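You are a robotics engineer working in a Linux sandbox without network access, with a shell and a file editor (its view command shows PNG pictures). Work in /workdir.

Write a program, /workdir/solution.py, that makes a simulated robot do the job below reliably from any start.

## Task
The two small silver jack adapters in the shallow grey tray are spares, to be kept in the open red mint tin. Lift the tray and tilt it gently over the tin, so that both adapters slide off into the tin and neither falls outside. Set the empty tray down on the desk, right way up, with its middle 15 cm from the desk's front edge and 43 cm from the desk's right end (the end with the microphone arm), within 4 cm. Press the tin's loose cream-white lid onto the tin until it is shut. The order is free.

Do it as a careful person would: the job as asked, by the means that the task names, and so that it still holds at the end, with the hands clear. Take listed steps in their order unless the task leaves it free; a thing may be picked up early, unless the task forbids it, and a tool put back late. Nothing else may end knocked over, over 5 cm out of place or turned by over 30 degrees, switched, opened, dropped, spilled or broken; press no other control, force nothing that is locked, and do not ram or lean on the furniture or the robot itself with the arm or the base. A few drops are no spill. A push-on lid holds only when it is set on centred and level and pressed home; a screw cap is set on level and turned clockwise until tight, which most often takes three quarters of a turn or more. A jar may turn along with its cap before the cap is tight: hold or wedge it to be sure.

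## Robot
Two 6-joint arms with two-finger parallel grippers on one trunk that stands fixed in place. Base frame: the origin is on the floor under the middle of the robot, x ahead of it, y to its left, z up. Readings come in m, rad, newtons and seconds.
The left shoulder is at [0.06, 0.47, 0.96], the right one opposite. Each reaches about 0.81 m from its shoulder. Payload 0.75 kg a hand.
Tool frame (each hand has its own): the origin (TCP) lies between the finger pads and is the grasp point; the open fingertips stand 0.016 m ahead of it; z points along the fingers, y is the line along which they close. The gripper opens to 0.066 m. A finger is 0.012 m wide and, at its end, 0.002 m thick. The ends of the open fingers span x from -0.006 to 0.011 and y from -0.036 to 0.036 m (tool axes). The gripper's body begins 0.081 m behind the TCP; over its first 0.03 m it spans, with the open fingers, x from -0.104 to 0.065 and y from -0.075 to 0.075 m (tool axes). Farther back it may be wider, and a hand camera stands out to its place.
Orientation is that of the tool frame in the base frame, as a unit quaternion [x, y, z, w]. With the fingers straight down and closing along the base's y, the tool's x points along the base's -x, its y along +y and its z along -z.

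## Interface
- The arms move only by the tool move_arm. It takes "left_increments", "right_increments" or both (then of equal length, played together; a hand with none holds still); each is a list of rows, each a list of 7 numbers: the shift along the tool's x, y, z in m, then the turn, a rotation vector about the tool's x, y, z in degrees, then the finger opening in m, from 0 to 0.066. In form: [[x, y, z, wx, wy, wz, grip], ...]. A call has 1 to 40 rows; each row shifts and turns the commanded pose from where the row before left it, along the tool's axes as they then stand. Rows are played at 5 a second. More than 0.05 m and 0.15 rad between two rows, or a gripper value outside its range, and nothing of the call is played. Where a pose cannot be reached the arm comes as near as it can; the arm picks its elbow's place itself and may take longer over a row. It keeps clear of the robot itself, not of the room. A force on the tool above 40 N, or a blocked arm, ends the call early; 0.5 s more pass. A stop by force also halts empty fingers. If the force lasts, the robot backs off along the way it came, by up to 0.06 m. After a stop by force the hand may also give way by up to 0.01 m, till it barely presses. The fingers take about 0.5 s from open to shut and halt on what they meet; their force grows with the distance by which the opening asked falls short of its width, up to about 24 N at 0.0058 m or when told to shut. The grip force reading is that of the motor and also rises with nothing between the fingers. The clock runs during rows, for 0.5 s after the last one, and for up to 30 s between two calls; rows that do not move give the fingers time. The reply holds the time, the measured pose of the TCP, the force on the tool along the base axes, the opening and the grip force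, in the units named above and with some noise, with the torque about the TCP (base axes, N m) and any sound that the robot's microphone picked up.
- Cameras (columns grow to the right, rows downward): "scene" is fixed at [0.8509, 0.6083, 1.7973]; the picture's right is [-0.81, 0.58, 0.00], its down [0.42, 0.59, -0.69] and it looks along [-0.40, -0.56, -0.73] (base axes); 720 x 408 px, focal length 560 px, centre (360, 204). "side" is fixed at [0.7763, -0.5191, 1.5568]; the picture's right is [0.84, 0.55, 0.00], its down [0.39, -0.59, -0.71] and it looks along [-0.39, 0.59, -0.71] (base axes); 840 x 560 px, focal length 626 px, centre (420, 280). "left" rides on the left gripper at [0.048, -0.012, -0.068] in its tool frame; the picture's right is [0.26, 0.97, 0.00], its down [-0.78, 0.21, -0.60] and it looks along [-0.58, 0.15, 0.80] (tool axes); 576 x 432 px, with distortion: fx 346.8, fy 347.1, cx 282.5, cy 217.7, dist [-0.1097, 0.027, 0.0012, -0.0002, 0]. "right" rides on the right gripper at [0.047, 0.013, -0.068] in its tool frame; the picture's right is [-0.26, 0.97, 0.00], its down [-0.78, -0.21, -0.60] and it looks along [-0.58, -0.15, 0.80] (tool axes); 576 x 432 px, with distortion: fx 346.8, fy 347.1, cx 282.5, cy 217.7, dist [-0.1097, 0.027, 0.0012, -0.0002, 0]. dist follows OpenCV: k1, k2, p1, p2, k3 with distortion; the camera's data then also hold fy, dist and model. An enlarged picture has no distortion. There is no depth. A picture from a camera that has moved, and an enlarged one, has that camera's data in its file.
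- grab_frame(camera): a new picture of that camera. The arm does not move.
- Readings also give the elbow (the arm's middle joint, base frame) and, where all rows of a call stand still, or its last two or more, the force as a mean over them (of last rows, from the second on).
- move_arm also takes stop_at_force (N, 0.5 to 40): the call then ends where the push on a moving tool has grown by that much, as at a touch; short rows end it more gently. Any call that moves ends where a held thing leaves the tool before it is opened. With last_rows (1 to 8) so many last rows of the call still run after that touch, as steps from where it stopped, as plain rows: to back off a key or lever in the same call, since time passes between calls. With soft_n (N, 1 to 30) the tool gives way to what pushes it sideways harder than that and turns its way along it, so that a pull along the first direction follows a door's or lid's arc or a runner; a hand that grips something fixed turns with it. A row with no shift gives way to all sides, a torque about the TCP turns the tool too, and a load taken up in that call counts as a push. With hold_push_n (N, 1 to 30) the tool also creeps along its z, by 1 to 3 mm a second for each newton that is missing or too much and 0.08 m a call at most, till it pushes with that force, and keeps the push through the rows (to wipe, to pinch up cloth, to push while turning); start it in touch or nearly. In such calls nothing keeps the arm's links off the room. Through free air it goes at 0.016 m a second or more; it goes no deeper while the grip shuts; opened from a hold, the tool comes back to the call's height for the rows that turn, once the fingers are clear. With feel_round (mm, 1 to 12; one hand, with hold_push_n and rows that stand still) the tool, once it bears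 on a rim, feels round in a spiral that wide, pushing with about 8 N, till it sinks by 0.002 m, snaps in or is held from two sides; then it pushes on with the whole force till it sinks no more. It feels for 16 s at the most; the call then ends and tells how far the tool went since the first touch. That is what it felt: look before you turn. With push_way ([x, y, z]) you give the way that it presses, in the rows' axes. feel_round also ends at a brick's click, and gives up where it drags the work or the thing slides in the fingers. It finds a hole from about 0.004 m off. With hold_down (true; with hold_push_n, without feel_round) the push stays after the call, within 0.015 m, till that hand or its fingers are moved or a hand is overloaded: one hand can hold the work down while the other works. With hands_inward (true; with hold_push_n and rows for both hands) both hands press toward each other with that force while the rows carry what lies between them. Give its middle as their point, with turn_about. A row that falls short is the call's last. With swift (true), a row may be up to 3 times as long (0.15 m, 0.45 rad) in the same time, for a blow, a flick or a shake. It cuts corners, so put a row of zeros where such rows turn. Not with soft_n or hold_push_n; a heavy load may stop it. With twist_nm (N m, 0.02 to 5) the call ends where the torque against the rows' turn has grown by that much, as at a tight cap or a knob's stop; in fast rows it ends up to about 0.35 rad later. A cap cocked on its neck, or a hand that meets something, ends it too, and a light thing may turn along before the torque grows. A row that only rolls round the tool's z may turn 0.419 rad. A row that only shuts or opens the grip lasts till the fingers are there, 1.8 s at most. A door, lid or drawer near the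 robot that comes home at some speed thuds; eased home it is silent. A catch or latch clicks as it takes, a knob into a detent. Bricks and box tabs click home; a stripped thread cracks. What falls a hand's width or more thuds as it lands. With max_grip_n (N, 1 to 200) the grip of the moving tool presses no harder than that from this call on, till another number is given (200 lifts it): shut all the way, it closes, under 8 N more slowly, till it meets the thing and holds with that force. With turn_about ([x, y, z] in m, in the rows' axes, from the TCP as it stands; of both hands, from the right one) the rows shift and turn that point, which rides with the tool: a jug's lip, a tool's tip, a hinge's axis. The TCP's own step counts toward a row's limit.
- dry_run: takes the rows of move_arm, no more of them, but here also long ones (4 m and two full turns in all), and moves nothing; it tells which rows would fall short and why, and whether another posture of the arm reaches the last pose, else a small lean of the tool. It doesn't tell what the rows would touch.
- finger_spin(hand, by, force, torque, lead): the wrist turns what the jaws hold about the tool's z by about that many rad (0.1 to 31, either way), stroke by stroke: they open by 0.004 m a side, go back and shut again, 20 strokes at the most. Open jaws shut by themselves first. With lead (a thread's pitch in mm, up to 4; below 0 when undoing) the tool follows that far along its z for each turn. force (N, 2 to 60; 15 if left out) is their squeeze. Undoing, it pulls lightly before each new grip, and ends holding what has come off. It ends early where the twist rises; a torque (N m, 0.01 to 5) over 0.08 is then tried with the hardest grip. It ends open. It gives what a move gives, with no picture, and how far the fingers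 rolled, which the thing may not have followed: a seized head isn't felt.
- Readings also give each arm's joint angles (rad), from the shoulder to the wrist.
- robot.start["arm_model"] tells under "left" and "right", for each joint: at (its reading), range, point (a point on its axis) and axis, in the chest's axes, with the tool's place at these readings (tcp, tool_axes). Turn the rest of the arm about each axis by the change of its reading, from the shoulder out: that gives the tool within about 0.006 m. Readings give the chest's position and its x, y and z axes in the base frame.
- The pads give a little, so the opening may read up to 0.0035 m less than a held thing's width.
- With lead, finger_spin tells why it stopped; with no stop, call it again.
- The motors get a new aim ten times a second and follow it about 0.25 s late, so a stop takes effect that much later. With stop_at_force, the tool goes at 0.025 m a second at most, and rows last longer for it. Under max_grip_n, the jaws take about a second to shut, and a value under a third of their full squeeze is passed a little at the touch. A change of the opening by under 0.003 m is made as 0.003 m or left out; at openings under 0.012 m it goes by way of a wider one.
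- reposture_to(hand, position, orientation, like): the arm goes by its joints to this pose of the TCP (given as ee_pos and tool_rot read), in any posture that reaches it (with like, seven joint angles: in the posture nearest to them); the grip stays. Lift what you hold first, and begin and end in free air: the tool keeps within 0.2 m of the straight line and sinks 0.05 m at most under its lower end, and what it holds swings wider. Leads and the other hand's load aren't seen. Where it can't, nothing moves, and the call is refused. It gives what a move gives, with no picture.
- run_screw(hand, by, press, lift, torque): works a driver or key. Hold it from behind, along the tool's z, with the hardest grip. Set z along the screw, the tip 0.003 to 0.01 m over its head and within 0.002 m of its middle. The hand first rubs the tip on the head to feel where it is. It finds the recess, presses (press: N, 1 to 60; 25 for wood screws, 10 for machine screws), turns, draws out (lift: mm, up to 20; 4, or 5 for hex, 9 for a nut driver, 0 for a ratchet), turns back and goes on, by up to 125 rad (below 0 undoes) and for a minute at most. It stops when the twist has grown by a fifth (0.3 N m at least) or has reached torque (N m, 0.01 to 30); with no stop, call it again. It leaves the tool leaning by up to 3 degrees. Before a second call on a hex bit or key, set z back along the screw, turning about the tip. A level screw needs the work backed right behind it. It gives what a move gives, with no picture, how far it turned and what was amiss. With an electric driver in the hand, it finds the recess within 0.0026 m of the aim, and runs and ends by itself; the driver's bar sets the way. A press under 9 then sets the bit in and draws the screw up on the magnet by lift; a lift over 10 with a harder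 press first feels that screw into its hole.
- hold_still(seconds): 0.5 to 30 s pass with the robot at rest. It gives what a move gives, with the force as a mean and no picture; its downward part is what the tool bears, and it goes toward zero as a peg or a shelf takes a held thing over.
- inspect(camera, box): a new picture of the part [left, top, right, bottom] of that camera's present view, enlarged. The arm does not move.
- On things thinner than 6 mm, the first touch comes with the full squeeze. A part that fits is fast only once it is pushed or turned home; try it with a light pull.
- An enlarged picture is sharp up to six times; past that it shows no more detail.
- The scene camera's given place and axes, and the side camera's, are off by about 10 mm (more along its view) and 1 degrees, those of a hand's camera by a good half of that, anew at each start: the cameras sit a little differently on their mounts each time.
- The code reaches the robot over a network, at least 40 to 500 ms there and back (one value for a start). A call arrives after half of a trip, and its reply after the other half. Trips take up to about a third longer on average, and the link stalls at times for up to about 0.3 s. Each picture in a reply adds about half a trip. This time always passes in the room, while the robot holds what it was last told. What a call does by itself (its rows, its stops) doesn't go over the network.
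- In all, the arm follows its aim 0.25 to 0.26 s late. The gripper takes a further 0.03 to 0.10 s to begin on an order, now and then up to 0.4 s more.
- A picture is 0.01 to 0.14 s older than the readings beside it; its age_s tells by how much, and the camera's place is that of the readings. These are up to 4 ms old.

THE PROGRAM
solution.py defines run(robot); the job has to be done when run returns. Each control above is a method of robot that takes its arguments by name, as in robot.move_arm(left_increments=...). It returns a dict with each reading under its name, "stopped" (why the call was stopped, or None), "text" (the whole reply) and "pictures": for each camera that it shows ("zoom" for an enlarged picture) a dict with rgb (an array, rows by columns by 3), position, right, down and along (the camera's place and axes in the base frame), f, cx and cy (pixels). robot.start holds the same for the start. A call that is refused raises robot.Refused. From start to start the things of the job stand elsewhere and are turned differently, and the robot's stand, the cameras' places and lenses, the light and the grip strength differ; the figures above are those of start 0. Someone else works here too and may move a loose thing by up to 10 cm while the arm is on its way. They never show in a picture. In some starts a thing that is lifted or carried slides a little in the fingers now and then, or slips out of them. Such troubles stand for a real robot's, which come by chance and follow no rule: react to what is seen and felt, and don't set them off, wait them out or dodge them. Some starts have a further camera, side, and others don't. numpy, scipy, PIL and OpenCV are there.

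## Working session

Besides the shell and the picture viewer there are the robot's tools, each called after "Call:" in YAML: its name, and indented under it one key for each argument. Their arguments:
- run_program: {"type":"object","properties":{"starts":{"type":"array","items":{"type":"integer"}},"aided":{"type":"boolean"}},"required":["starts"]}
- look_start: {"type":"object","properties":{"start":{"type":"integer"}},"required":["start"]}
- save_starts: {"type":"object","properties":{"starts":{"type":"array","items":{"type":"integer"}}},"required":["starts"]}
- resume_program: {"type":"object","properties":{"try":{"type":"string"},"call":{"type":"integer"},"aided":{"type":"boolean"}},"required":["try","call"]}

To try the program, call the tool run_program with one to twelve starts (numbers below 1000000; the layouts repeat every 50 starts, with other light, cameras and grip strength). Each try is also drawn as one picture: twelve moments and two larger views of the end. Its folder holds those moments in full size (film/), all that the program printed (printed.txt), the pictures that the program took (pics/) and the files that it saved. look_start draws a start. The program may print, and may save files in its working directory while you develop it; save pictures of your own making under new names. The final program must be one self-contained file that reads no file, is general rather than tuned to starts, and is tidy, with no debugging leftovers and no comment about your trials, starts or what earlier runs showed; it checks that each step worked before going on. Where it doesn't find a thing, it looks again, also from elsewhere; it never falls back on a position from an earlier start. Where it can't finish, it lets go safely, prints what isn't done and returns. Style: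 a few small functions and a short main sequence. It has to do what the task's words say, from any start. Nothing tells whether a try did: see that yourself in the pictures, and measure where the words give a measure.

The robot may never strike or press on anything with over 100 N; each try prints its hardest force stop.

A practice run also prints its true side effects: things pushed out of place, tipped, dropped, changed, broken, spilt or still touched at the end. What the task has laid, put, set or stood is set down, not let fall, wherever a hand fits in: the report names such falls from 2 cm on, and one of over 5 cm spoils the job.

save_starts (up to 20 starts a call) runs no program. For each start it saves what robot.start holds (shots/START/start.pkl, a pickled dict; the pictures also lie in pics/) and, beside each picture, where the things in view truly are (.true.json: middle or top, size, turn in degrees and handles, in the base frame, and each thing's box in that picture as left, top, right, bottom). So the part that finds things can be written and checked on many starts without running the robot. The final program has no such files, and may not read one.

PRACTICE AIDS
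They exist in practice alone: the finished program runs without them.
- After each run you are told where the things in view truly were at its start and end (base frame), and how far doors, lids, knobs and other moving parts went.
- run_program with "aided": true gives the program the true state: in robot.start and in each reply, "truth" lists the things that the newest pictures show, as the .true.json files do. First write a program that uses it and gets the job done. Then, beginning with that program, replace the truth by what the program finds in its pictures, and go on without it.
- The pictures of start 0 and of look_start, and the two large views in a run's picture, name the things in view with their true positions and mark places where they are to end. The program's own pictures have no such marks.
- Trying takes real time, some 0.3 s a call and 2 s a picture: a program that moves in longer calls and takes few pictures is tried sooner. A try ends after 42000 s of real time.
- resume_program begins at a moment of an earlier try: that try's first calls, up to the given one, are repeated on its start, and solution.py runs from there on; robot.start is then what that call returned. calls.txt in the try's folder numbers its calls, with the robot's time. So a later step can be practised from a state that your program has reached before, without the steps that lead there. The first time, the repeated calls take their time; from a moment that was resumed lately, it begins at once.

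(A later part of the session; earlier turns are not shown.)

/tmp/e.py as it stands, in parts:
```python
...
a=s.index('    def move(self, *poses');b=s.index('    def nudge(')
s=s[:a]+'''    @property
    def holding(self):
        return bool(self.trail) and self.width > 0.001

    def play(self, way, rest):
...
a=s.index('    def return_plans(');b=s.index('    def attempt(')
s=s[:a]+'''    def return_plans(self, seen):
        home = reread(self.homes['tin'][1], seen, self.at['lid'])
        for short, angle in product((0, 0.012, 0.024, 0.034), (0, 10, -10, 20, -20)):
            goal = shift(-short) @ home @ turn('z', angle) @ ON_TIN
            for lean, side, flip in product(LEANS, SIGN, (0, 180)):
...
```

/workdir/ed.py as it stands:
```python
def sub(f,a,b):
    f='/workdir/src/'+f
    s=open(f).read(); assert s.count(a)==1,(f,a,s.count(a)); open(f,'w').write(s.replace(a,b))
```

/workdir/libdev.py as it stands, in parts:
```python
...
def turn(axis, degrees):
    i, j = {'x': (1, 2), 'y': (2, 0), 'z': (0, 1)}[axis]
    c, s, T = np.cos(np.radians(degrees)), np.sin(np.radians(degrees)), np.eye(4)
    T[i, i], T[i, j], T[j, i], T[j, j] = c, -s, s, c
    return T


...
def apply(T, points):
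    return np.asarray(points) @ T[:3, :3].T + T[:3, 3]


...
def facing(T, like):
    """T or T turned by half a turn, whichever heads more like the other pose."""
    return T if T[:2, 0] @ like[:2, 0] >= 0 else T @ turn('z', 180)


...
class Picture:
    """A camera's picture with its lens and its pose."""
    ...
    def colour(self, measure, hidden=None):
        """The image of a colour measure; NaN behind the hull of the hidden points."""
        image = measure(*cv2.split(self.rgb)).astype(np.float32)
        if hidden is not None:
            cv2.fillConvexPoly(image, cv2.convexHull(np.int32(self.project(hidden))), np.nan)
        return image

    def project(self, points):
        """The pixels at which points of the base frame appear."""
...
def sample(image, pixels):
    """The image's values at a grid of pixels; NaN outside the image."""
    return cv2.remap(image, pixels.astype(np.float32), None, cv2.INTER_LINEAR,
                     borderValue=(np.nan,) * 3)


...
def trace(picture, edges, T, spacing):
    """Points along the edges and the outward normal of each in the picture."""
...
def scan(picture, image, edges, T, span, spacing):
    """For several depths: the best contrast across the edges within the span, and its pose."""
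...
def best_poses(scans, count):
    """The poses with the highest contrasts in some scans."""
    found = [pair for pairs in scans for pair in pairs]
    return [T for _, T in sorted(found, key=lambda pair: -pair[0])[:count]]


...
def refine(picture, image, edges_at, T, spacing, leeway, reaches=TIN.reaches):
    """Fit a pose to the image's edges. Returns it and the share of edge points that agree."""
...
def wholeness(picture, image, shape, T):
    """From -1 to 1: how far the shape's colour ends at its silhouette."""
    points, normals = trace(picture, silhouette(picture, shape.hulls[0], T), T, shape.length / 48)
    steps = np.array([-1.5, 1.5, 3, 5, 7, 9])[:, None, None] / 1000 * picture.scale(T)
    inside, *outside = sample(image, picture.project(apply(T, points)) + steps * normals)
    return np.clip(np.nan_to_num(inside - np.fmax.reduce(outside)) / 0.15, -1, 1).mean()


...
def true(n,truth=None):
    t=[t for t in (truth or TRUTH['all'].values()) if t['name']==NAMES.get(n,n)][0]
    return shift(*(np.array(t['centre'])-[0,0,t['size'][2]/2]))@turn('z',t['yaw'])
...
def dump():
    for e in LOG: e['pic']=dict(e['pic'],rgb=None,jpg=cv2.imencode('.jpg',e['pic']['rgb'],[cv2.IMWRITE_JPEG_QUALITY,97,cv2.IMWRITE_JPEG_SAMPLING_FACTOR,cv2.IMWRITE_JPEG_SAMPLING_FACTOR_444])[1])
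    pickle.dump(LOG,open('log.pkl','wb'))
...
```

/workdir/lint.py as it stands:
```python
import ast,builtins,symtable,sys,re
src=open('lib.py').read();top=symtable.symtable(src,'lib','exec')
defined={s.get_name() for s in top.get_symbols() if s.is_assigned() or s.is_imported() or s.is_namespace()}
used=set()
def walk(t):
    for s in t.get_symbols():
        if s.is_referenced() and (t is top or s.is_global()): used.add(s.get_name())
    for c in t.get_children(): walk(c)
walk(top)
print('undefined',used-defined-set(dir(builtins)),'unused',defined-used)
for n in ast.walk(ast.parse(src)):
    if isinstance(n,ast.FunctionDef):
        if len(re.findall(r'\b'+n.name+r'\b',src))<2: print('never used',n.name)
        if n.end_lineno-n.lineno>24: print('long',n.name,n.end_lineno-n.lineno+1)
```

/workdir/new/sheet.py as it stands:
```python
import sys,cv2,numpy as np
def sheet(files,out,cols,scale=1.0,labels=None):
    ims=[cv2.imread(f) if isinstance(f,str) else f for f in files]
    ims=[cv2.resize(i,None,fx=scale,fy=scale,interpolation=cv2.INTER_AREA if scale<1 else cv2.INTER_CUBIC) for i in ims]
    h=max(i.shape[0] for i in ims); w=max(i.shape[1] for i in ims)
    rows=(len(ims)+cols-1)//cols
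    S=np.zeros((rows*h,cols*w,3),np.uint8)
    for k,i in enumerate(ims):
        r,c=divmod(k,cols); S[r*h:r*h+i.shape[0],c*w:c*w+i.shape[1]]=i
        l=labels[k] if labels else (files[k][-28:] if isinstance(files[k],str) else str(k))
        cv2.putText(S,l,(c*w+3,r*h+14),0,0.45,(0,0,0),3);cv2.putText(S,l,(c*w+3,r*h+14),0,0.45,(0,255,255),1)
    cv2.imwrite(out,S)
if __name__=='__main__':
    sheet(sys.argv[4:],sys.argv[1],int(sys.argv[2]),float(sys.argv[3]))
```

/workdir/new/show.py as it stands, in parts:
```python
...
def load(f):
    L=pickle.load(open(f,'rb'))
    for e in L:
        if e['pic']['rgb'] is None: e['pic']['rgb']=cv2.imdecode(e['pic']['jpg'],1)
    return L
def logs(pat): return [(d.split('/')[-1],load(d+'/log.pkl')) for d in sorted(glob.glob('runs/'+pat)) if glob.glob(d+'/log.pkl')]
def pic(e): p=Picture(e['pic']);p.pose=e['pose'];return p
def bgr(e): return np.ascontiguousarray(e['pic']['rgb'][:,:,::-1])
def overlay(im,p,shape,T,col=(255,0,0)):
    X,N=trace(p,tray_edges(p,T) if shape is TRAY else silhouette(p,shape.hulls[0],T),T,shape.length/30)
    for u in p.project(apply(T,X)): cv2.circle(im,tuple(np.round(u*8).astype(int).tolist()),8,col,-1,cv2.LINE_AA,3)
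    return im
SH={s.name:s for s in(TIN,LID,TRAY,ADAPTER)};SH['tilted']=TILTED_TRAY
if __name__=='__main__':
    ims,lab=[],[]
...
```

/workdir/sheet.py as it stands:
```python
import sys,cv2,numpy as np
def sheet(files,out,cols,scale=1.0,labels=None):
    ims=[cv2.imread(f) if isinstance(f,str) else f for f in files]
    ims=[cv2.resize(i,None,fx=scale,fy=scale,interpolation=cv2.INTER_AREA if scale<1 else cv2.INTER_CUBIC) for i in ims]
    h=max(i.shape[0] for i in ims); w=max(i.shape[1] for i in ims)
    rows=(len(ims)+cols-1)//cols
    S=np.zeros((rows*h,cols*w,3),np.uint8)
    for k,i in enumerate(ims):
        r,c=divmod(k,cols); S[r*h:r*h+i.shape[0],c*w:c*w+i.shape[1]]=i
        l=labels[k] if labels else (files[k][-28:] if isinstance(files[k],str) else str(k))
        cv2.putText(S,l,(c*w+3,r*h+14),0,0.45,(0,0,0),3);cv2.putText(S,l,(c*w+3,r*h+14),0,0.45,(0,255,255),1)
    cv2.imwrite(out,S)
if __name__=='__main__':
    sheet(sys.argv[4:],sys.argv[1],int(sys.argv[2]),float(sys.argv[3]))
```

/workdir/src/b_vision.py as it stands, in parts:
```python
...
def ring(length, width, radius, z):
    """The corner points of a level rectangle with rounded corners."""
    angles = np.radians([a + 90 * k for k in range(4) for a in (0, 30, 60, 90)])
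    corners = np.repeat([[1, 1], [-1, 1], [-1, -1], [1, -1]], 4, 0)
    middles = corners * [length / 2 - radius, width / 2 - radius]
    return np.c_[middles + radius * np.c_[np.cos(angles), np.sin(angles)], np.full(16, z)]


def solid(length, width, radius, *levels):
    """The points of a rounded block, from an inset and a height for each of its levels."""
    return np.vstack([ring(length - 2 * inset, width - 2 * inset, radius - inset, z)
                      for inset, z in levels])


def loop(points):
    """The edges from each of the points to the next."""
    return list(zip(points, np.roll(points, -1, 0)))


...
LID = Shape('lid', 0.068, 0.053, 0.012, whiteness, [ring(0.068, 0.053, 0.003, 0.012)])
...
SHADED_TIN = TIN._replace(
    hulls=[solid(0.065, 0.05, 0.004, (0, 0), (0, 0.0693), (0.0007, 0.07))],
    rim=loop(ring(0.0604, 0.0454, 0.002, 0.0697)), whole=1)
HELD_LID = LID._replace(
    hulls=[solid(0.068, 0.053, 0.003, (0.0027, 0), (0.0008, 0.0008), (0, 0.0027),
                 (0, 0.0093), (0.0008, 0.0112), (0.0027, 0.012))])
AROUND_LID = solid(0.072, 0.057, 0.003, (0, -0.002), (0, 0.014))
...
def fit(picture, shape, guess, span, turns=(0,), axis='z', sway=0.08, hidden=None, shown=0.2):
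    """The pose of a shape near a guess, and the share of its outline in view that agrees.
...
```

View /workdir/v/a.png

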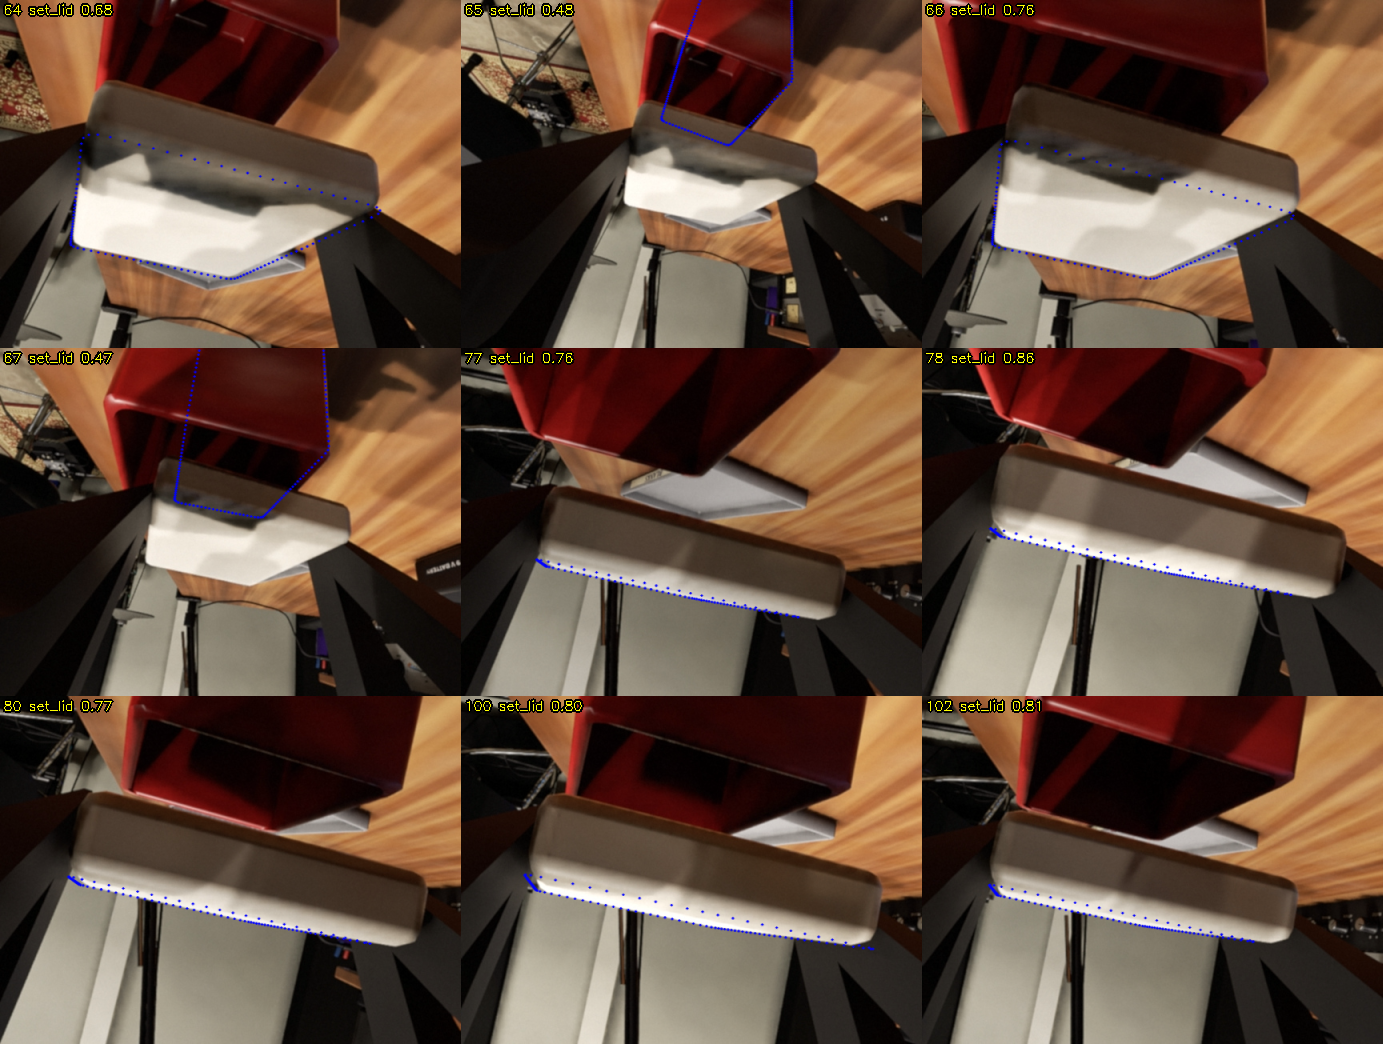

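```bash
cd /workdir && cat > t122.py <<'E'
from show import *
L=logs(sys.argv[1])[0][1];ims=[];lab=[]
for i in map(int,sys.argv[2].split(',')):
    e=L[i];im=bgr(e);p=pic(e)
    sh=HELD_LID if e['shape']=='lid' else SHADED_TIN
    overlay(im,p,sh,e['guess'],(0,255,0))
    overlay(im,p,sh,e['T'])
    ims.append(im);lab.append(f"{i} {e['tag']} {e.get('seen',0):.2f}")
sheet(ims,'v/a.png',int(sys.argv[3]),float(sys.argv[4]),lab)
E
python3 t122.py 062_start125 65,67,77,100,102,103 3 1
```

```text
(no output)
```

View /workdir/v/a.png

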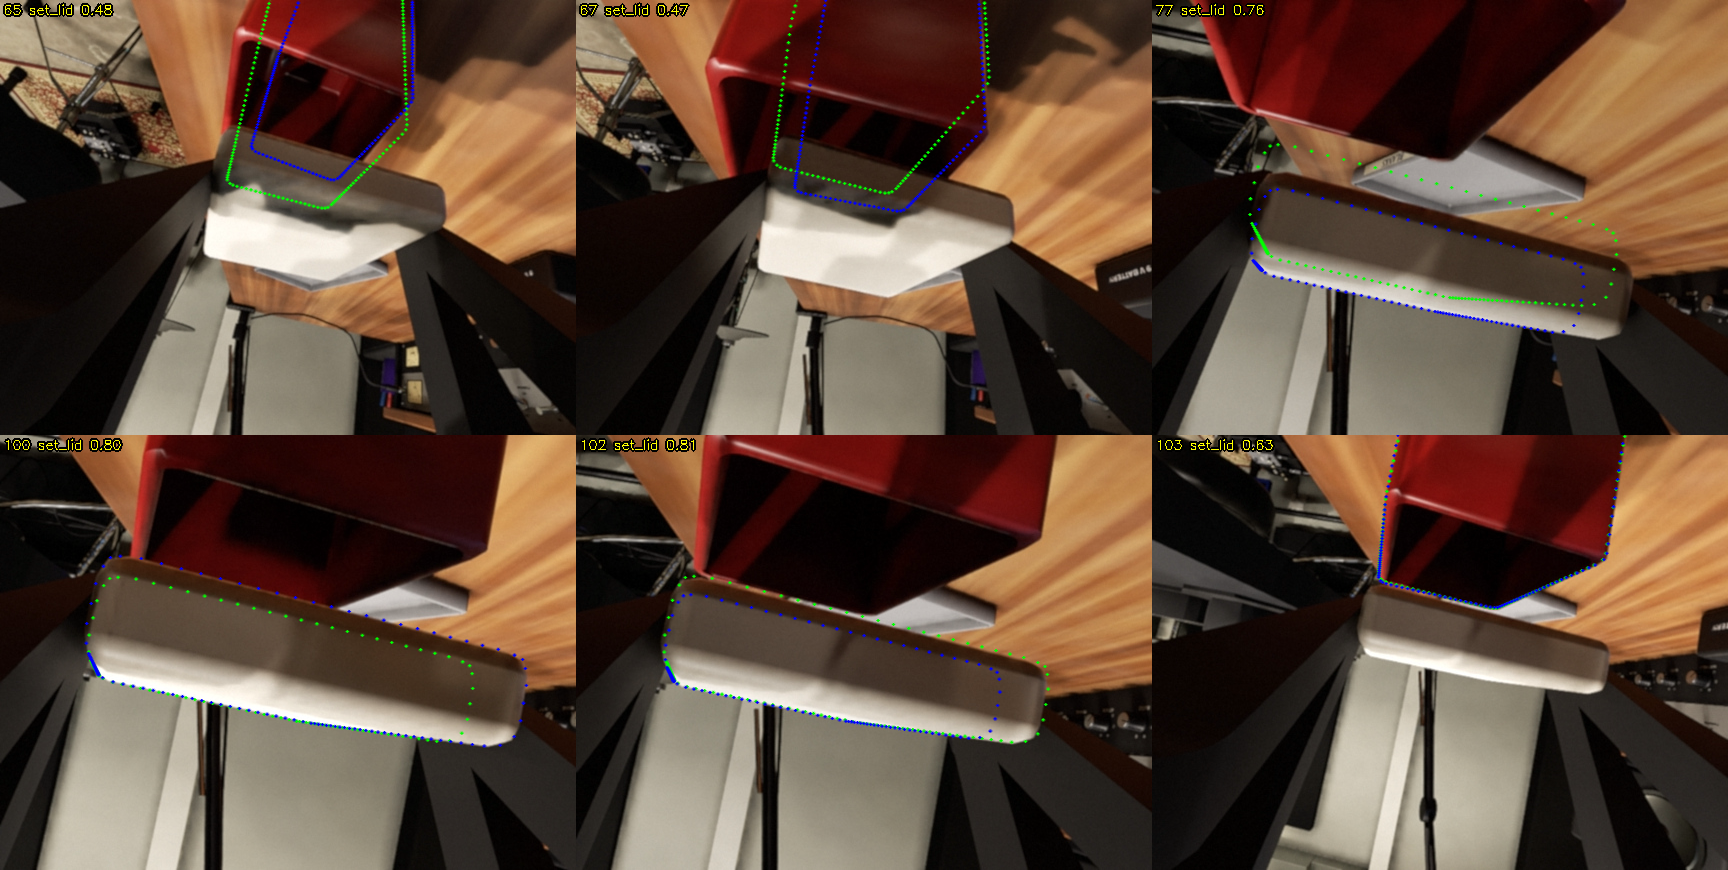

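```bash
cd /workdir && cat > t123.py <<'E'
from show import *
import libdev as D
L=logs('062_start125')[0][1]
def cands(picture, shape, guess, span, turns=(0,), axis='z', sway=0.08, hidden=None):
    image, spacing = picture.colour(shape.colour, hidden), shape.length / 12
    leeway, fits = (0.03, 0.03, 0.03, sway, sway, sway), []
    for hull in shape.hulls:
        edges_at = partial(outline, picture, hull, shape.rim)
        scans = (scan(picture, image, edges_at(T), T, span, spacing)
                 for T in (guess @ turn(axis, angle) for angle in turns))
        fits += [refine(picture, image, edges_at, T, spacing / 4, leeway, shape.reaches)
                 for T in best_poses(scans, 4 + 3 * len(turns[:4]))]
    fits.append(refine(picture, image, edges_at, guess, spacing / 4, leeway, shape.reaches))
    out=[]
    for T,seen in fits:
        points, _ = trace(picture, edges_at(T), T, spacing / 4)
        in_view = np.isfinite(sample(image, picture.project(apply(T, [points])))).mean()
        out.append((T,seen,wholeness(picture,image,shape,T),in_view))
    return out
if __name__=='__main__':
  for i in map(int,sys.argv[1].split(',')):
    e=L[i];sh=HELD_LID if e['shape']=='lid' else SHADED_TIN
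    print(i,e['shape'],e['span'])
    for T,s,w,v in cands(pic(e),sh,e['guess'],e['span'],hidden=e['hidden']):
        print('  ',((T-e['guess'])[:3,3]*1000).round(),'seen %.2f whole %.2f view %.2f'%(s,w,v))
E
python3 t123.py 65,77,100,102
```

```text
65 tin 0.025
   [  8. -11. -23.] seen 0.23 whole 0.25 view 0.47
   [  8.  -8. -25.] seen 0.20 whole 0.16 view 0.47
   [  9. -11. -24.] seen 0.23 whole 0.28 view 0.46
   [ 12.  12. -19.] seen 0.11 whole 0.06 view 0.46
   [ 0. 11.  1.] seen 0.20 whole 0.27 view 0.33
   [-2. 12. 26.] seen 0.09 whole 0.17 view 0.19
   [-8. 23. 16.] seen 0.12 whole 0.09 view 0.43
   [2. 5. 4.] seen 0.10 whole 0.09 view 0.31
77 lid 0.008
   [-2. -7.  5.] seen 0.76 whole 0.41 view 1.00
   [-2. -7.  5.] seen 0.76 whole 0.41 view 1.00
   [-2. -7.  5.] seen 0.76 whole 0.41 view 1.00
   [-2. -7.  5.] seen 0.71 whole 0.39 view 1.00
   [0. 5. 4.] seen 0.66 whole 0.36 view 1.00
   [1. 6. 4.] seen 0.62 whole 0.39 view 1.00
   [1. 4. 4.] seen 0.56 whole 0.35 view 1.00
   [ 3. 11.  4.] seen 0.42 whole 0.53 view 1.00
100 lid 0.006
   [-0. -0. -0.] seen 0.79 whole 0.75 view 1.00
   [-0. -0. -0.] seen 0.79 whole 0.75 view 1.00
   [-0. -0. -0.] seen 0.79 whole 0.75 view 1.00
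   [-0. -0. -0.] seen 0.79 whole 0.75 view 1.00
   [-0. -0. -0.] seen 0.79 whole 0.75 view 1.00
   [ 3.  9. -0.] seen 0.80 whole 0.65 view 1.00
   [-0. -0. -0.] seen 0.79 whole 0.75 view 1.00
   [-0. -0. -0.] seen 0.79 whole 0.75 view 1.00
102 lid 0.006
   [ -3. -10.   0.] seen 0.81 whole 0.70 view 1.00
   [0. 2. 0.] seen 0.79 whole 0.63 view 1.00
   [ -3. -10.   0.] seen 0.81 whole 0.70 view 1.00
   [-0.  0.  0.] seen 0.80 whole 0.65 view 1.00
   [-0.  0.  0.] seen 0.80 whole 0.65 view 1.00
   [0. 2. 0.] seen 0.79 whole 0.63 view 1.00
   [2. 8. 0.] seen 0.68 whole 0.61 view 1.00
   [-0.  0.  0.] seen 0.80 whole 0.65 view 1.00
```

```bash
cd /workdir && cat > t124.py <<'E'
from show import *
import pickle
S=[]
for pat in ('057*','058*','059*','060*','061*','062*'):
  for n,L in logs(pat):
    for i,(a,b) in enumerate(zip(L,L[1:])):
        if a['tag']==b['tag']=='set_lid' and a['shape']=='lid' and b['shape']=='tin' and 'span' in a:
            t=lambda e,nm:[x for x in (e['last'] or []) if x['name']==nm]
            la,tb=t(a,'mint tin lid'),t(b,'mint tin')
            if la and tb:
                for e in (a,b): e['pic']=dict(e['pic'],rgb=None)
                S.append(dict(n=n,i=i,lid=a,tin=b,tl=la[0],tt=tb[0],first=L[i-1]['shape']=='lid'))
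pickle.dump(S,open('setlid.pkl','wb'));print(len(S),len({s['n'] for s in S}))
E
python3 t124.py
cat > t125.py <<'E'
from show import *
import libdev as D
S=pickle.load(open('setlid.pkl','rb'))
def P(e):
    d=dict(e['pic'],rgb=cv2.imdecode(e['pic']['jpg'],1));p=Picture(d);p.pose=e['pose'];return p
def err(s,lid,tin):
    tt=true('tin',[s['tt']]);tt=facing(tt,tin)
    want=apply(inv(tt),s['tl']['centre']);got=apply(inv(tin),apply(lid,(0,0,.006)))
    e=(got-want)*1000
    cam=apply(inv(tin),s['lid']['pose'][:3,3])
    return e*[-np.sign(cam[0]),-np.sign(cam[0]),1]
def lean(s):
    cam=apply(inv(s['lid']['T']),s['lid']['pose'][:3,3]);return np.degrees(np.arctan2(cam[2]-.012,abs(cam[0])))
if __name__=='__main__':
    rows=[(lean(s),*err(s,s['lid']['T'],s['tin']['T']),s['first']) for s in S];R=np.array(rows)
    for lo,hi in((-20,8),(8,18),(18,28),(28,38),(38,90)):
        m=(R[:,0]>=lo)&(R[:,0]<hi)
        if m.any(): print(lo,hi,m.sum(),'med',np.median(R[m,1:4],0).round(1),'bad>2',(norm(R[m,1:3],axis=1)>2).sum(),'bad>4',(norm(R[m,1:3],axis=1)>4).sum())
    for s,r in zip(S,R):
        if norm(r[1:3])>2.5 and s['n']!='062_start125': print(s['n'],s['i'],r.round(1),'%.2f %.2f'%(s['lid']['seen'],s['tin']['seen']))
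E
python3 t125.py
```

```text
180 46
-20 8 20 med [ 8.7 -0.2  0.7] bad>2 15 bad>4 14
18 28 76 med [-0.3  0.1  1.1] bad>2 19 bad>4 6
28 38 84 med [0.2 0.3 1.3] bad>2 15 bad>4 1
057_start75 61 [22.7  2.9 -0.6  0.4  1. ] 0.67 0.23
060_start100 91 [33.1 -3.9  0.1 11.   1. ] 0.78 0.13
060_start100 103 [33.2 -2.7  0.8 -6.6  1. ] 0.77 0.13
060_start100 109 [25.  -3.1  0.4  5.   1. ] 0.79 0.16
060_start100 119 [24.8 -2.7 -0.3  4.9  1. ] 0.80 0.15
060_start100 145 [20.8  3.2 -1.1  0.2  1. ] 0.81 0.17
060_start100 153 [24.1  3.9 -1.6  0.5  1. ] 0.83 0.17
060_start101 56 [30.7  2.8  2.4 -0.1  1. ] 0.72 0.23
060_start101 62 [29.9  0.4  2.5  2.   0. ] 0.73 0.24
060_start104 61 [21.9  2.7  1.7 -0.8  1. ] 0.82 0.28
061_start122 58 [30.6  2.6  0.3 -1.6  0. ] 0.72 0.72
061_start122 60 [30.6  2.9  0.6 -0.9  0. ] 0.72 0.68
062_start117 57 [20.9  2.3  1.1  0.7  1. ] 0.79 0.74
062_start132 61 [32.2  2.8  3.8 -5.4  1. ] 0.77 0.87
062_start132 63 [32.1  2.4  2.2 -2.   0. ] 0.76 0.87
```

```bash
cd /workdir && cat > t126.py <<'E'
from t125 import *
from multiprocessing import Pool
def hull(*lv): return [solid(0.068,0.053,0.003,*lv)]
top=((0,0.0093),(0.0008,0.0112),(0.0027,0.012))
LV={'now':HELD_LID,
 'pull':HELD_LID._replace(pull=0.05),
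 'cut1':HELD_LID._replace(hulls=hull((0.0008,0.0015),(0,0.0027),*top)),
 'cut2':HELD_LID._replace(hulls=hull((0,0.002),*top)),
 'cut2w':HELD_LID._replace(hulls=hull((0,0.002),*top),whole=.5),
 'whole':HELD_LID._replace(whole=.5),
}
TV={'now':SHADED_TIN,'flat':SHADED_TIN._replace(flat=1),'flat3':SHADED_TIN._replace(flat=3),'pull':SHADED_TIN._replace(pull=.05,flat=1)}
def one(s):
    a,b=s['lid'],s['tin'];pa,pb=P(a),P(b)
    l={k:D.fit(pa,v,a['guess'],a['span']) for k,v in LV.items()}
    t={k:D.fit(pb,v,b['guess'],b['span'],hidden=b['hidden']) for k,v in TV.items()}
    return l,t
if __name__=='__main__':
    with Pool(2) as p: R=p.map(one,S)
    pickle.dump(R,open('t126.pkl','wb'))
    le=np.array([lean(s) for s in S])
    for kl,kt in [(k,'flat') for k in LV]+[('now',k) for k in TV]:
        E=np.array([err(s,l[kl][0],t[kt][0]) for s,(l,t) in zip(S,R)]);out=[]
        for m in(le<8,(le>8)&(le<28),le>28):
            d=norm(E[m,:2],axis=1);out.append('%s sd%s >2:%d >4:%d'%(np.median(E[m],0).round(1),np.percentile(d,75).round(1),(d>2).sum(),(d>4).sum()))
        print(kl,kt,' | '.join(out))
E
time python3 t126.py
```

```text
now flat [ 8.7 -0.2  0.7] sd9.2 >2:14 >4:14 | [ 0.1 -0.1  1. ] sd2.0 >2:18 >4:5 | [0.2 0.3 1.5] sd1.5 >2:15 >4:2
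pull flat [ 8.7 -0.2  0.7] sd9.3 >2:17 >4:15 | [ 0.1 -0.1  1. ] sd1.9 >2:17 >4:5 | [0.2 0.3 1.5] sd1.5 >2:15 >4:2
cut1 flat [ 3.9 -0.1  0.8] sd4.2 >2:20 >4:9 | [-0.4 -0.1  1. ] sd1.9 >2:17 >4:4 | [-0.2  0.3  1.4] sd1.7 >2:12 >4:2
cut2 flat [ 2.4 -0.1  0.8] sd2.7 >2:15 >4:1 | [-0.1 -0.1  0.9] sd2.0 >2:18 >4:4 | [0.1 0.3 1.4] sd1.7 >2:16 >4:2
cut2w flat [ 2.5 -0.1  0.8] sd2.7 >2:15 >4:1 | [-0.2 -0.1  0.9] sd2.0 >2:18 >4:4 | [0.1 0.3 1.4] sd1.7 >2:15 >4:2
whole flat [ 8.9 -0.2  0.8] sd9.3 >2:20 >4:20 | [ 0.  -0.1  1. ] sd2.0 >2:19 >4:5 | [0.2 0.3 1.5] sd1.5 >2:15 >4:2
now now [ 8.7 -0.2  0.7] sd9.2 >2:14 >4:14 | [ 0.1 -0.1  1. ] sd2.0 >2:19 >4:6 | [0.2 0.3 1.5] sd1.5 >2:14 >4:2
now flat [ 8.7 -0.2  0.7] sd9.2 >2:14 >4:14 | [ 0.1 -0.1  1. ] sd2.0 >2:18 >4:5 | [0.2 0.3 1.5] sd1.5 >2:15 >4:2
now flat3 [ 8.7 -0.2  0.7] sd9.2 >2:14 >4:14 | [ 0.2 -0.1  1.2] sd1.9 >2:17 >4:5 | [0.2 0.3 1.5] sd1.5 >2:15 >4:2
now pull [ 8.7 -0.2  0.7] sd9.2 >2:14 >4:14 | [ 0.1 -0.1  1.2] sd2.0 >2:18 >4:5 | [0.2 0.3 1.5] sd1.5 >2:15 >4:2
real	2m1.955s
user	3m55.970s
sys	0m0.534s
```

```bash
cd /workdir && cat > t127.py <<'E'
from t125 import *
from multiprocessing import Pool
R0=pickle.load(open('t126.pkl','rb'))
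def hull(*lv): return [solid(0.068,0.053,0.003,*lv)]
top=((0,0.0093),(0.0008,0.0112),(0.0027,0.012))
LV={'z%.1f'%(z*1000):HELD_LID._replace(hulls=hull((0,z),*top)) for z in(.001,.0015,.002,.0025)}
LV['in']=HELD_LID._replace(hulls=[solid(0.0672,0.0522,0.003,(0,.0015),*top)])
LV['r4']=HELD_LID._replace(hulls=[solid(0.068,0.053,0.0045,(0,.0015),*top)])
def one(s):
    a=s['lid'];pa=P(a)
    return {k:D.fit(pa,v,a['guess'],a['span']) for k,v in LV.items()}
if __name__=='__main__':
    with Pool(2) as p: R=p.map(one,S)
    le=np.array([lean(s) for s in S])
    for kl in LV:
        E=np.array([err(s,l[kl][0],t['flat'][0]) for s,l,(_,t) in zip(S,R,R0)]);out=[]
        for m in(le<8,(le>8)&(le<28),le>28):
            d=norm(E[m,:2],axis=1);out.append('%s sd%s >2:%d >4:%d'%(np.median(E[m],0).round(1),np.percentile(d,75).round(1),(d>2).sum(),(d>4).sum()))
        print(kl,' | '.join(out))
    ims=[]
    for s,l in list(zip(S,R)):
        if lean(s)<8 and len(ims)<6 and s['i']%3==0:
            p=P(s['lid']);im=np.ascontiguousarray(cv2.imdecode(s['lid']['pic']['jpg'],1)[:,:,::-1]);im=(255*(im/255.)**.6).astype(np.uint8);ims.append(overlay(im,p,LV['z1.5'],l['z1.5'][0]))
    sheet(ims,'v/a.png',3,1,['']*6)
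E
time python3 t127.py
```

```text
z1.0 [ 7.  -0.2  0.8] sd7.2 >2:19 >4:18 | [ 0.  -0.1  1. ] sd2.1 >2:20 >4:4 | [0.6 0.3 1.5] sd1.7 >2:15 >4:1
z1.5 [ 4.8 -0.1  0.8] sd5.0 >2:20 >4:17 | [-0.  -0.1  1. ] sd2.0 >2:19 >4:5 | [0.4 0.3 1.5] sd1.5 >2:15 >4:2
z2.0 [ 2.4 -0.1  0.8] sd2.7 >2:15 >4:1 | [-0.1 -0.1  0.9] sd2.0 >2:18 >4:4 | [0.1 0.3 1.4] sd1.7 >2:16 >4:2
z2.5 [ 0.  -0.   0.8] sd1.1 >2:1 >4:1 | [-0.8 -0.1  1. ] sd2.1 >2:22 >4:4 | [-0.2  0.3  1.4] sd1.7 >2:13 >4:2
in [ 4.  -0.5  0.8] sd4.5 >2:20 >4:11 | [-1.5 -0.3  1.7] sd2.5 >2:38 >4:5 | [-1.   0.1  2.3] sd2.0 >2:21 >4:3
r4 [ 4.8 -0.2  0.8] sd5.0 >2:20 >4:18 | [-0.  -0.1  1. ] sd2.0 >2:20 >4:5 | [0.3 0.3 1.5] sd1.5 >2:14 >4:2
real	1m1.709s
user	1m59.270s
sys	0m0.169s
```

View /workdir/v/a.png

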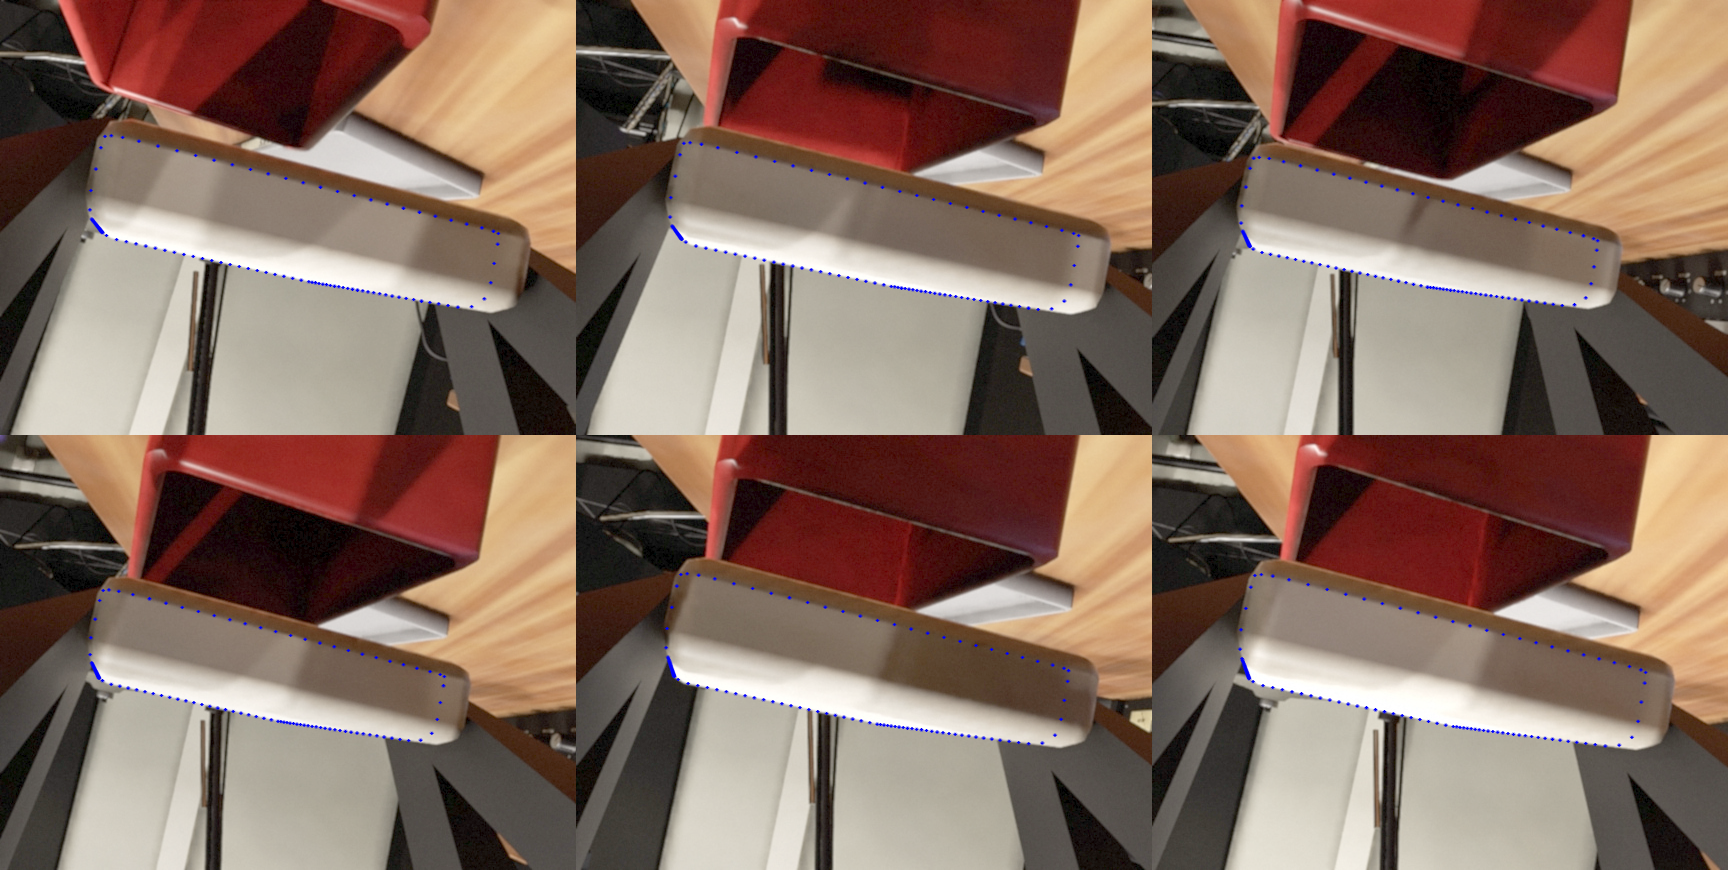

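```bash
cd /workdir && cp -r src src_v11 && cat > e1.py <<'E'
from ed import sub
sub('b_vision.py',"""    rim=loop(ring(0.0604, 0.0454, 0.002, 0.0697)), whole=1)
HELD_LID = LID._replace(
    hulls=[solid(0.068, 0.053, 0.003, (0.0027, 0), (0.0008, 0.0008), (0, 0.0027),
                 (0, 0.0093), (0.0008, 0.0112), (0.0027, 0.012))])""",
"""    rim=loop(ring(0.0604, 0.0454, 0.002, 0.0697)), whole=1, flat=2)
HELD_LID = LID._replace(  # without its lower edge, which is dark
    hulls=[solid(0.068, 0.053, 0.003, (0, 0.0024), (0, 0.0093), (0.0008, 0.0112), (0.0027, 0.012))])""")
E
python3 e1.py; ./mk.sh log; python3 lint.py
cat > t128.py <<'E'
from t125 import *
from multiprocessing import Pool
def one(s):
    a,b=s['lid'],s['tin'];pa,pb=P(a),P(b)
    return D.fit(pa,HELD_LID,a['guess'],a['span']),D.fit(pb,SHADED_TIN,b['guess'],b['span'],hidden=b['hidden'])
if __name__=='__main__':
    with Pool(2) as p: R=p.map(one,S)
    for s,(l,t) in zip(S,R):
        e=err(s,l[0],t[0])
        if norm(e[:2])>2.8: print(s['n'],s['i'],s['first'],'lean %.0f'%lean(s),e.round(1),'%.2f %.2f'%(l[1],t[1]),((t[0]-s['tin']['guess'])[:3,3]*1000).round())
    print(min(l[1] for l,t in R),sorted(round(t[1],2) for l,t in R)[:10])
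E
python3 t128.py;  awk '$1>=289 && $1<=350' runs/062_start129/trace.txt | cut -c1-150; awk '$1>=296 && $1<=307' runs/062_start129/moves.txt | cut -c1-200; echo;  awk '$1>=239 && $1<=290' runs/062_start130/trace.txt | cut -c1-150
```

```text
undefined set() unused {'run'}
long fit 27
057_start85 61 True lean 29 [-3.2  0.5  0.6] 0.67 0.70 [-5. -3.  0.]
060_start100 91 True lean 33 [-4.7  0.2 -3.7] 0.77 0.62 [-4. -1.  4.]
060_start100 103 True lean 33 [-3.1  0.8 -9. ] 0.76 0.59 [-3. -1. 10.]
060_start100 109 True lean 25 [-2.9  0.3  5.1] 0.81 0.78 [-1. -2. -5.]
060_start100 153 True lean 24 [ 3.3 -1.5  0.6] 0.84 0.66 [-6. -5.  1.]
061_start119 62 False lean 25 [-2.9  0.7  0.8] 0.74 0.87 [ 0. -1.  2.]
062_start117 57 True lean 21 [2.8 1.1 0.6] 0.82 0.73 [-10.   5.  -1.]
062_start125 66 False lean 19 [-23.7 -15.9  26.2] 0.78 0.47 [  4. -12.   3.]
062_start125 68 False lean 19 [-24.4 -16.2  23.1] 0.77 0.54 [ 0. -1.  4.]
062_start125 70 False lean 19 [-24.2 -16.2  23.2] 0.79 0.55 [ 0. -0.  0.]
062_start125 72 False lean 19 [-23.8 -16.2  23. ] 0.78 0.56 [-1.  1.  0.]
062_start125 78 True lean 1 [-5.3 -2.7  5.1] 0.88 0.39 [-5. 17. -4.]
062_start132 61 True lean 32 [ 2.5  3.9 -5.8] 0.77 0.87 [-4. -7.  6.]
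062_start132 63 False lean 32 [ 1.9  2.1 -1.9] 0.77 0.87 [ 1. -0. -1.]
0.6343256408385074 [np.float64(0.39), np.float64(0.46), np.float64(0.47), np.float64(0.52), np.float64(0.54), np.float64(0.55), np.float64(0.56), np.float64(0.57), np.float64(0.59), np.float64(0.59)]
289 #67 marks None
289 TRAY miss -15,-10,0/0,0,2 true 158,413
289 ==== STEP place_tray True [('tin', '431,-30,800', -88), ('lid', '450,100,800', -90)]
293 #68 examine tin 0.96 441,-44,803/-5,-1,88 G -10,18,3 E 7,-14,2/-4
296 #69 examine lid 0.92 454,87,802/-4,-2,85 G -3,4,2 E 4,-13,2/-5
298 #70 take lid 0.93 453,94,792/-4,-1,85 G -2,8,-10 E 2,-6,-8/-5
305 touch left 1,-1,5 7
306 grip TROUBLE the left hand has missed its grasp
306 take TROUBLE the left hand has missed its grasp
313 #71 examine tin 0.97 441,-44,802/-5,-1,88 G -12,18,2 E 7,-14,2/-4
316 #72 examine lid 0.93 464,88,803/-5,-2,84 G -5,4,3 E 5,-14,3/-5
318 #73 take lid 0.93 462,97,792/-4,-1,85 G -2,9,-12 E 2,-5,-8/-4
325 touch left 1,-0,5 8
326 grip TROUBLE the left hand has missed its grasp
326 take TROUBLE the left hand has missed its grasp
333 #74 examine tin 0.97 441,-44,802/-5,-1,88 G -9,18,2 E 7,-14,2/-4
336 #75 examine lid 0.93 485,90,804/-5,-2,82 G -3,5,4 E 5,-15,4/-4
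338 #76 take lid 0.94 483,100,791/-4,-1,82 G -2,10,-13 E 3,-5,-9/-4
349 touch left -0,-1,-7 11
350 grip left 0.0525
350 took lid left lean 20 to 441,-44,895/0,0,88
297 l take<g<shut_tin pose 451.3,115.5,883.2 cmd-pose 3,1,-4 F [-14, 9, 0] q [37, 30, 0, 82, 16, 55, -67] lag [0.2, 0.7, -0.4, 0.0, -0.1, 0.0] w 0.0661
299 l nudge<settle<touch_down pose 451.6,118.4,840.6 cmd-pose 1,3,-9 F [3, -3, 6] q [37, 34, 0, 85, 19, 49, -70] lag [0.3, 1.0, -0.0, 0.1, -0.1, -0.1] w 0.0661
300 l nudge<sink<touch_down pose 451.0,119.7,833.4 cmd-pose 4,1,-4 F [-15, 9, 3] q [36, 35, 0, 85, 19, 49, -70] lag [0.2, 0.8, -0.6, 0.2, -0.3, -0.0] w 0.0661
301 l nudge<sink<touch_down pose 453.1,117.6,828.9 cmd-pose 4,1,-4 F [-11, 9, 3] q [36, 36, 0, 85, 19, 48, -70] lag [0.2, 0.6, -0.3, 0.3, -0.6, -0.1] w 0.0661
302 l nudge<sink<touch_down pose 455.3,117.0,828.2 cmd-pose -2,4,-10 F [9, -5, 11] q [36, 36, 0, 85, 19, 47, -71] lag [0.1, 0.7, 0.7, 0.4, -0.7, 0.1] w 0.0661
303 l nudge<sink<touch_down pose 455.3,117.1,828.1 cmd-pose -4,5,-14 F [12, -8, 13] q [36, 36, 0, 85, 20, 47, -71] lag [-0.2, 1.0, 0.8, 1.1, -0.4, -0.3] w 0.0661
304 l nudge<sink<touch_down pose 455.1,117.1,828.1 cmd-pose -8,7,-18 F [11, -5, 11] q [36, 36, 0, 85, 20, 47, -71] lag [-0.3, 1.4, 0.9, 1.6, 0.3, -0.1] w 0.0655
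305 l touch_down<g<take pose 454.5,117.5,827.9 cmd-pose -4,4,-11 F [0, 2, 7] q [36, 35, 0, 85, 20, 47, -70] lag [-0.2, 0.9, 0.4, 0.8, 0.2, 0.3] w 0.0658
306 l set_fingers<grip<g pose 451.6,115.5,828.0 cmd-pose -1,6,-11 F [-2, 0, 7] q [37, 35, 0, 85, 20, 47, -71] lag [0.2, 0.9, 0.3, 0.9, 0.0, -0.5] w 0.0
307 l set_fingers<let_go<clear pose 452.4,116.4,828.1 cmd-pose -2,5,-11 F [4, -2, 8] q [37, 35, 0, 86, 20, 47, -71] lag [0.1, 0.9, 0.3, 0.9, -0.0, -0.5] w 0.0248

239 grip left 0.0516
239 took lid left lean 20 to 437,-2,895/0,0,-95
243 #54 set_lid lid 0.68 403,142,825/0,-1,-88 G -0,2,0 E 2,-8,-1/3
247 #55 set_lid lid 0.70 438,6,898/0,1,-95 G 0,-0,-0 E -1,-9,0/3
248 #56 set_lid tin 0.80 431,-1,798/0,-2,-95 G -7,2,-0 E -0,-11,-2/3
251 #57 set_lid lid 0.71 429,3,884/-1,-2,-95 G -0,1,-0 E -0,-8,1/3
252 #58 set_lid tin 0.81 431,-0,797/0,-1,-94 G -0,1,-1 E -1,-10,-3/4
255 #59 set_lid lid 0.68 430,1,883/0,-2,-94 G 0,-0,0 E -0,-9,0/4
256 #60 set_lid tin 0.83 431,-1,796/0,-1,-94 G 0,-1,-1 E -0,-11,-4/4
263 touch left 0,-2,5 8
267 LIDON -3,-0,70/0,0,0
279 touch left 1,-1,-3 7
289 press None
```

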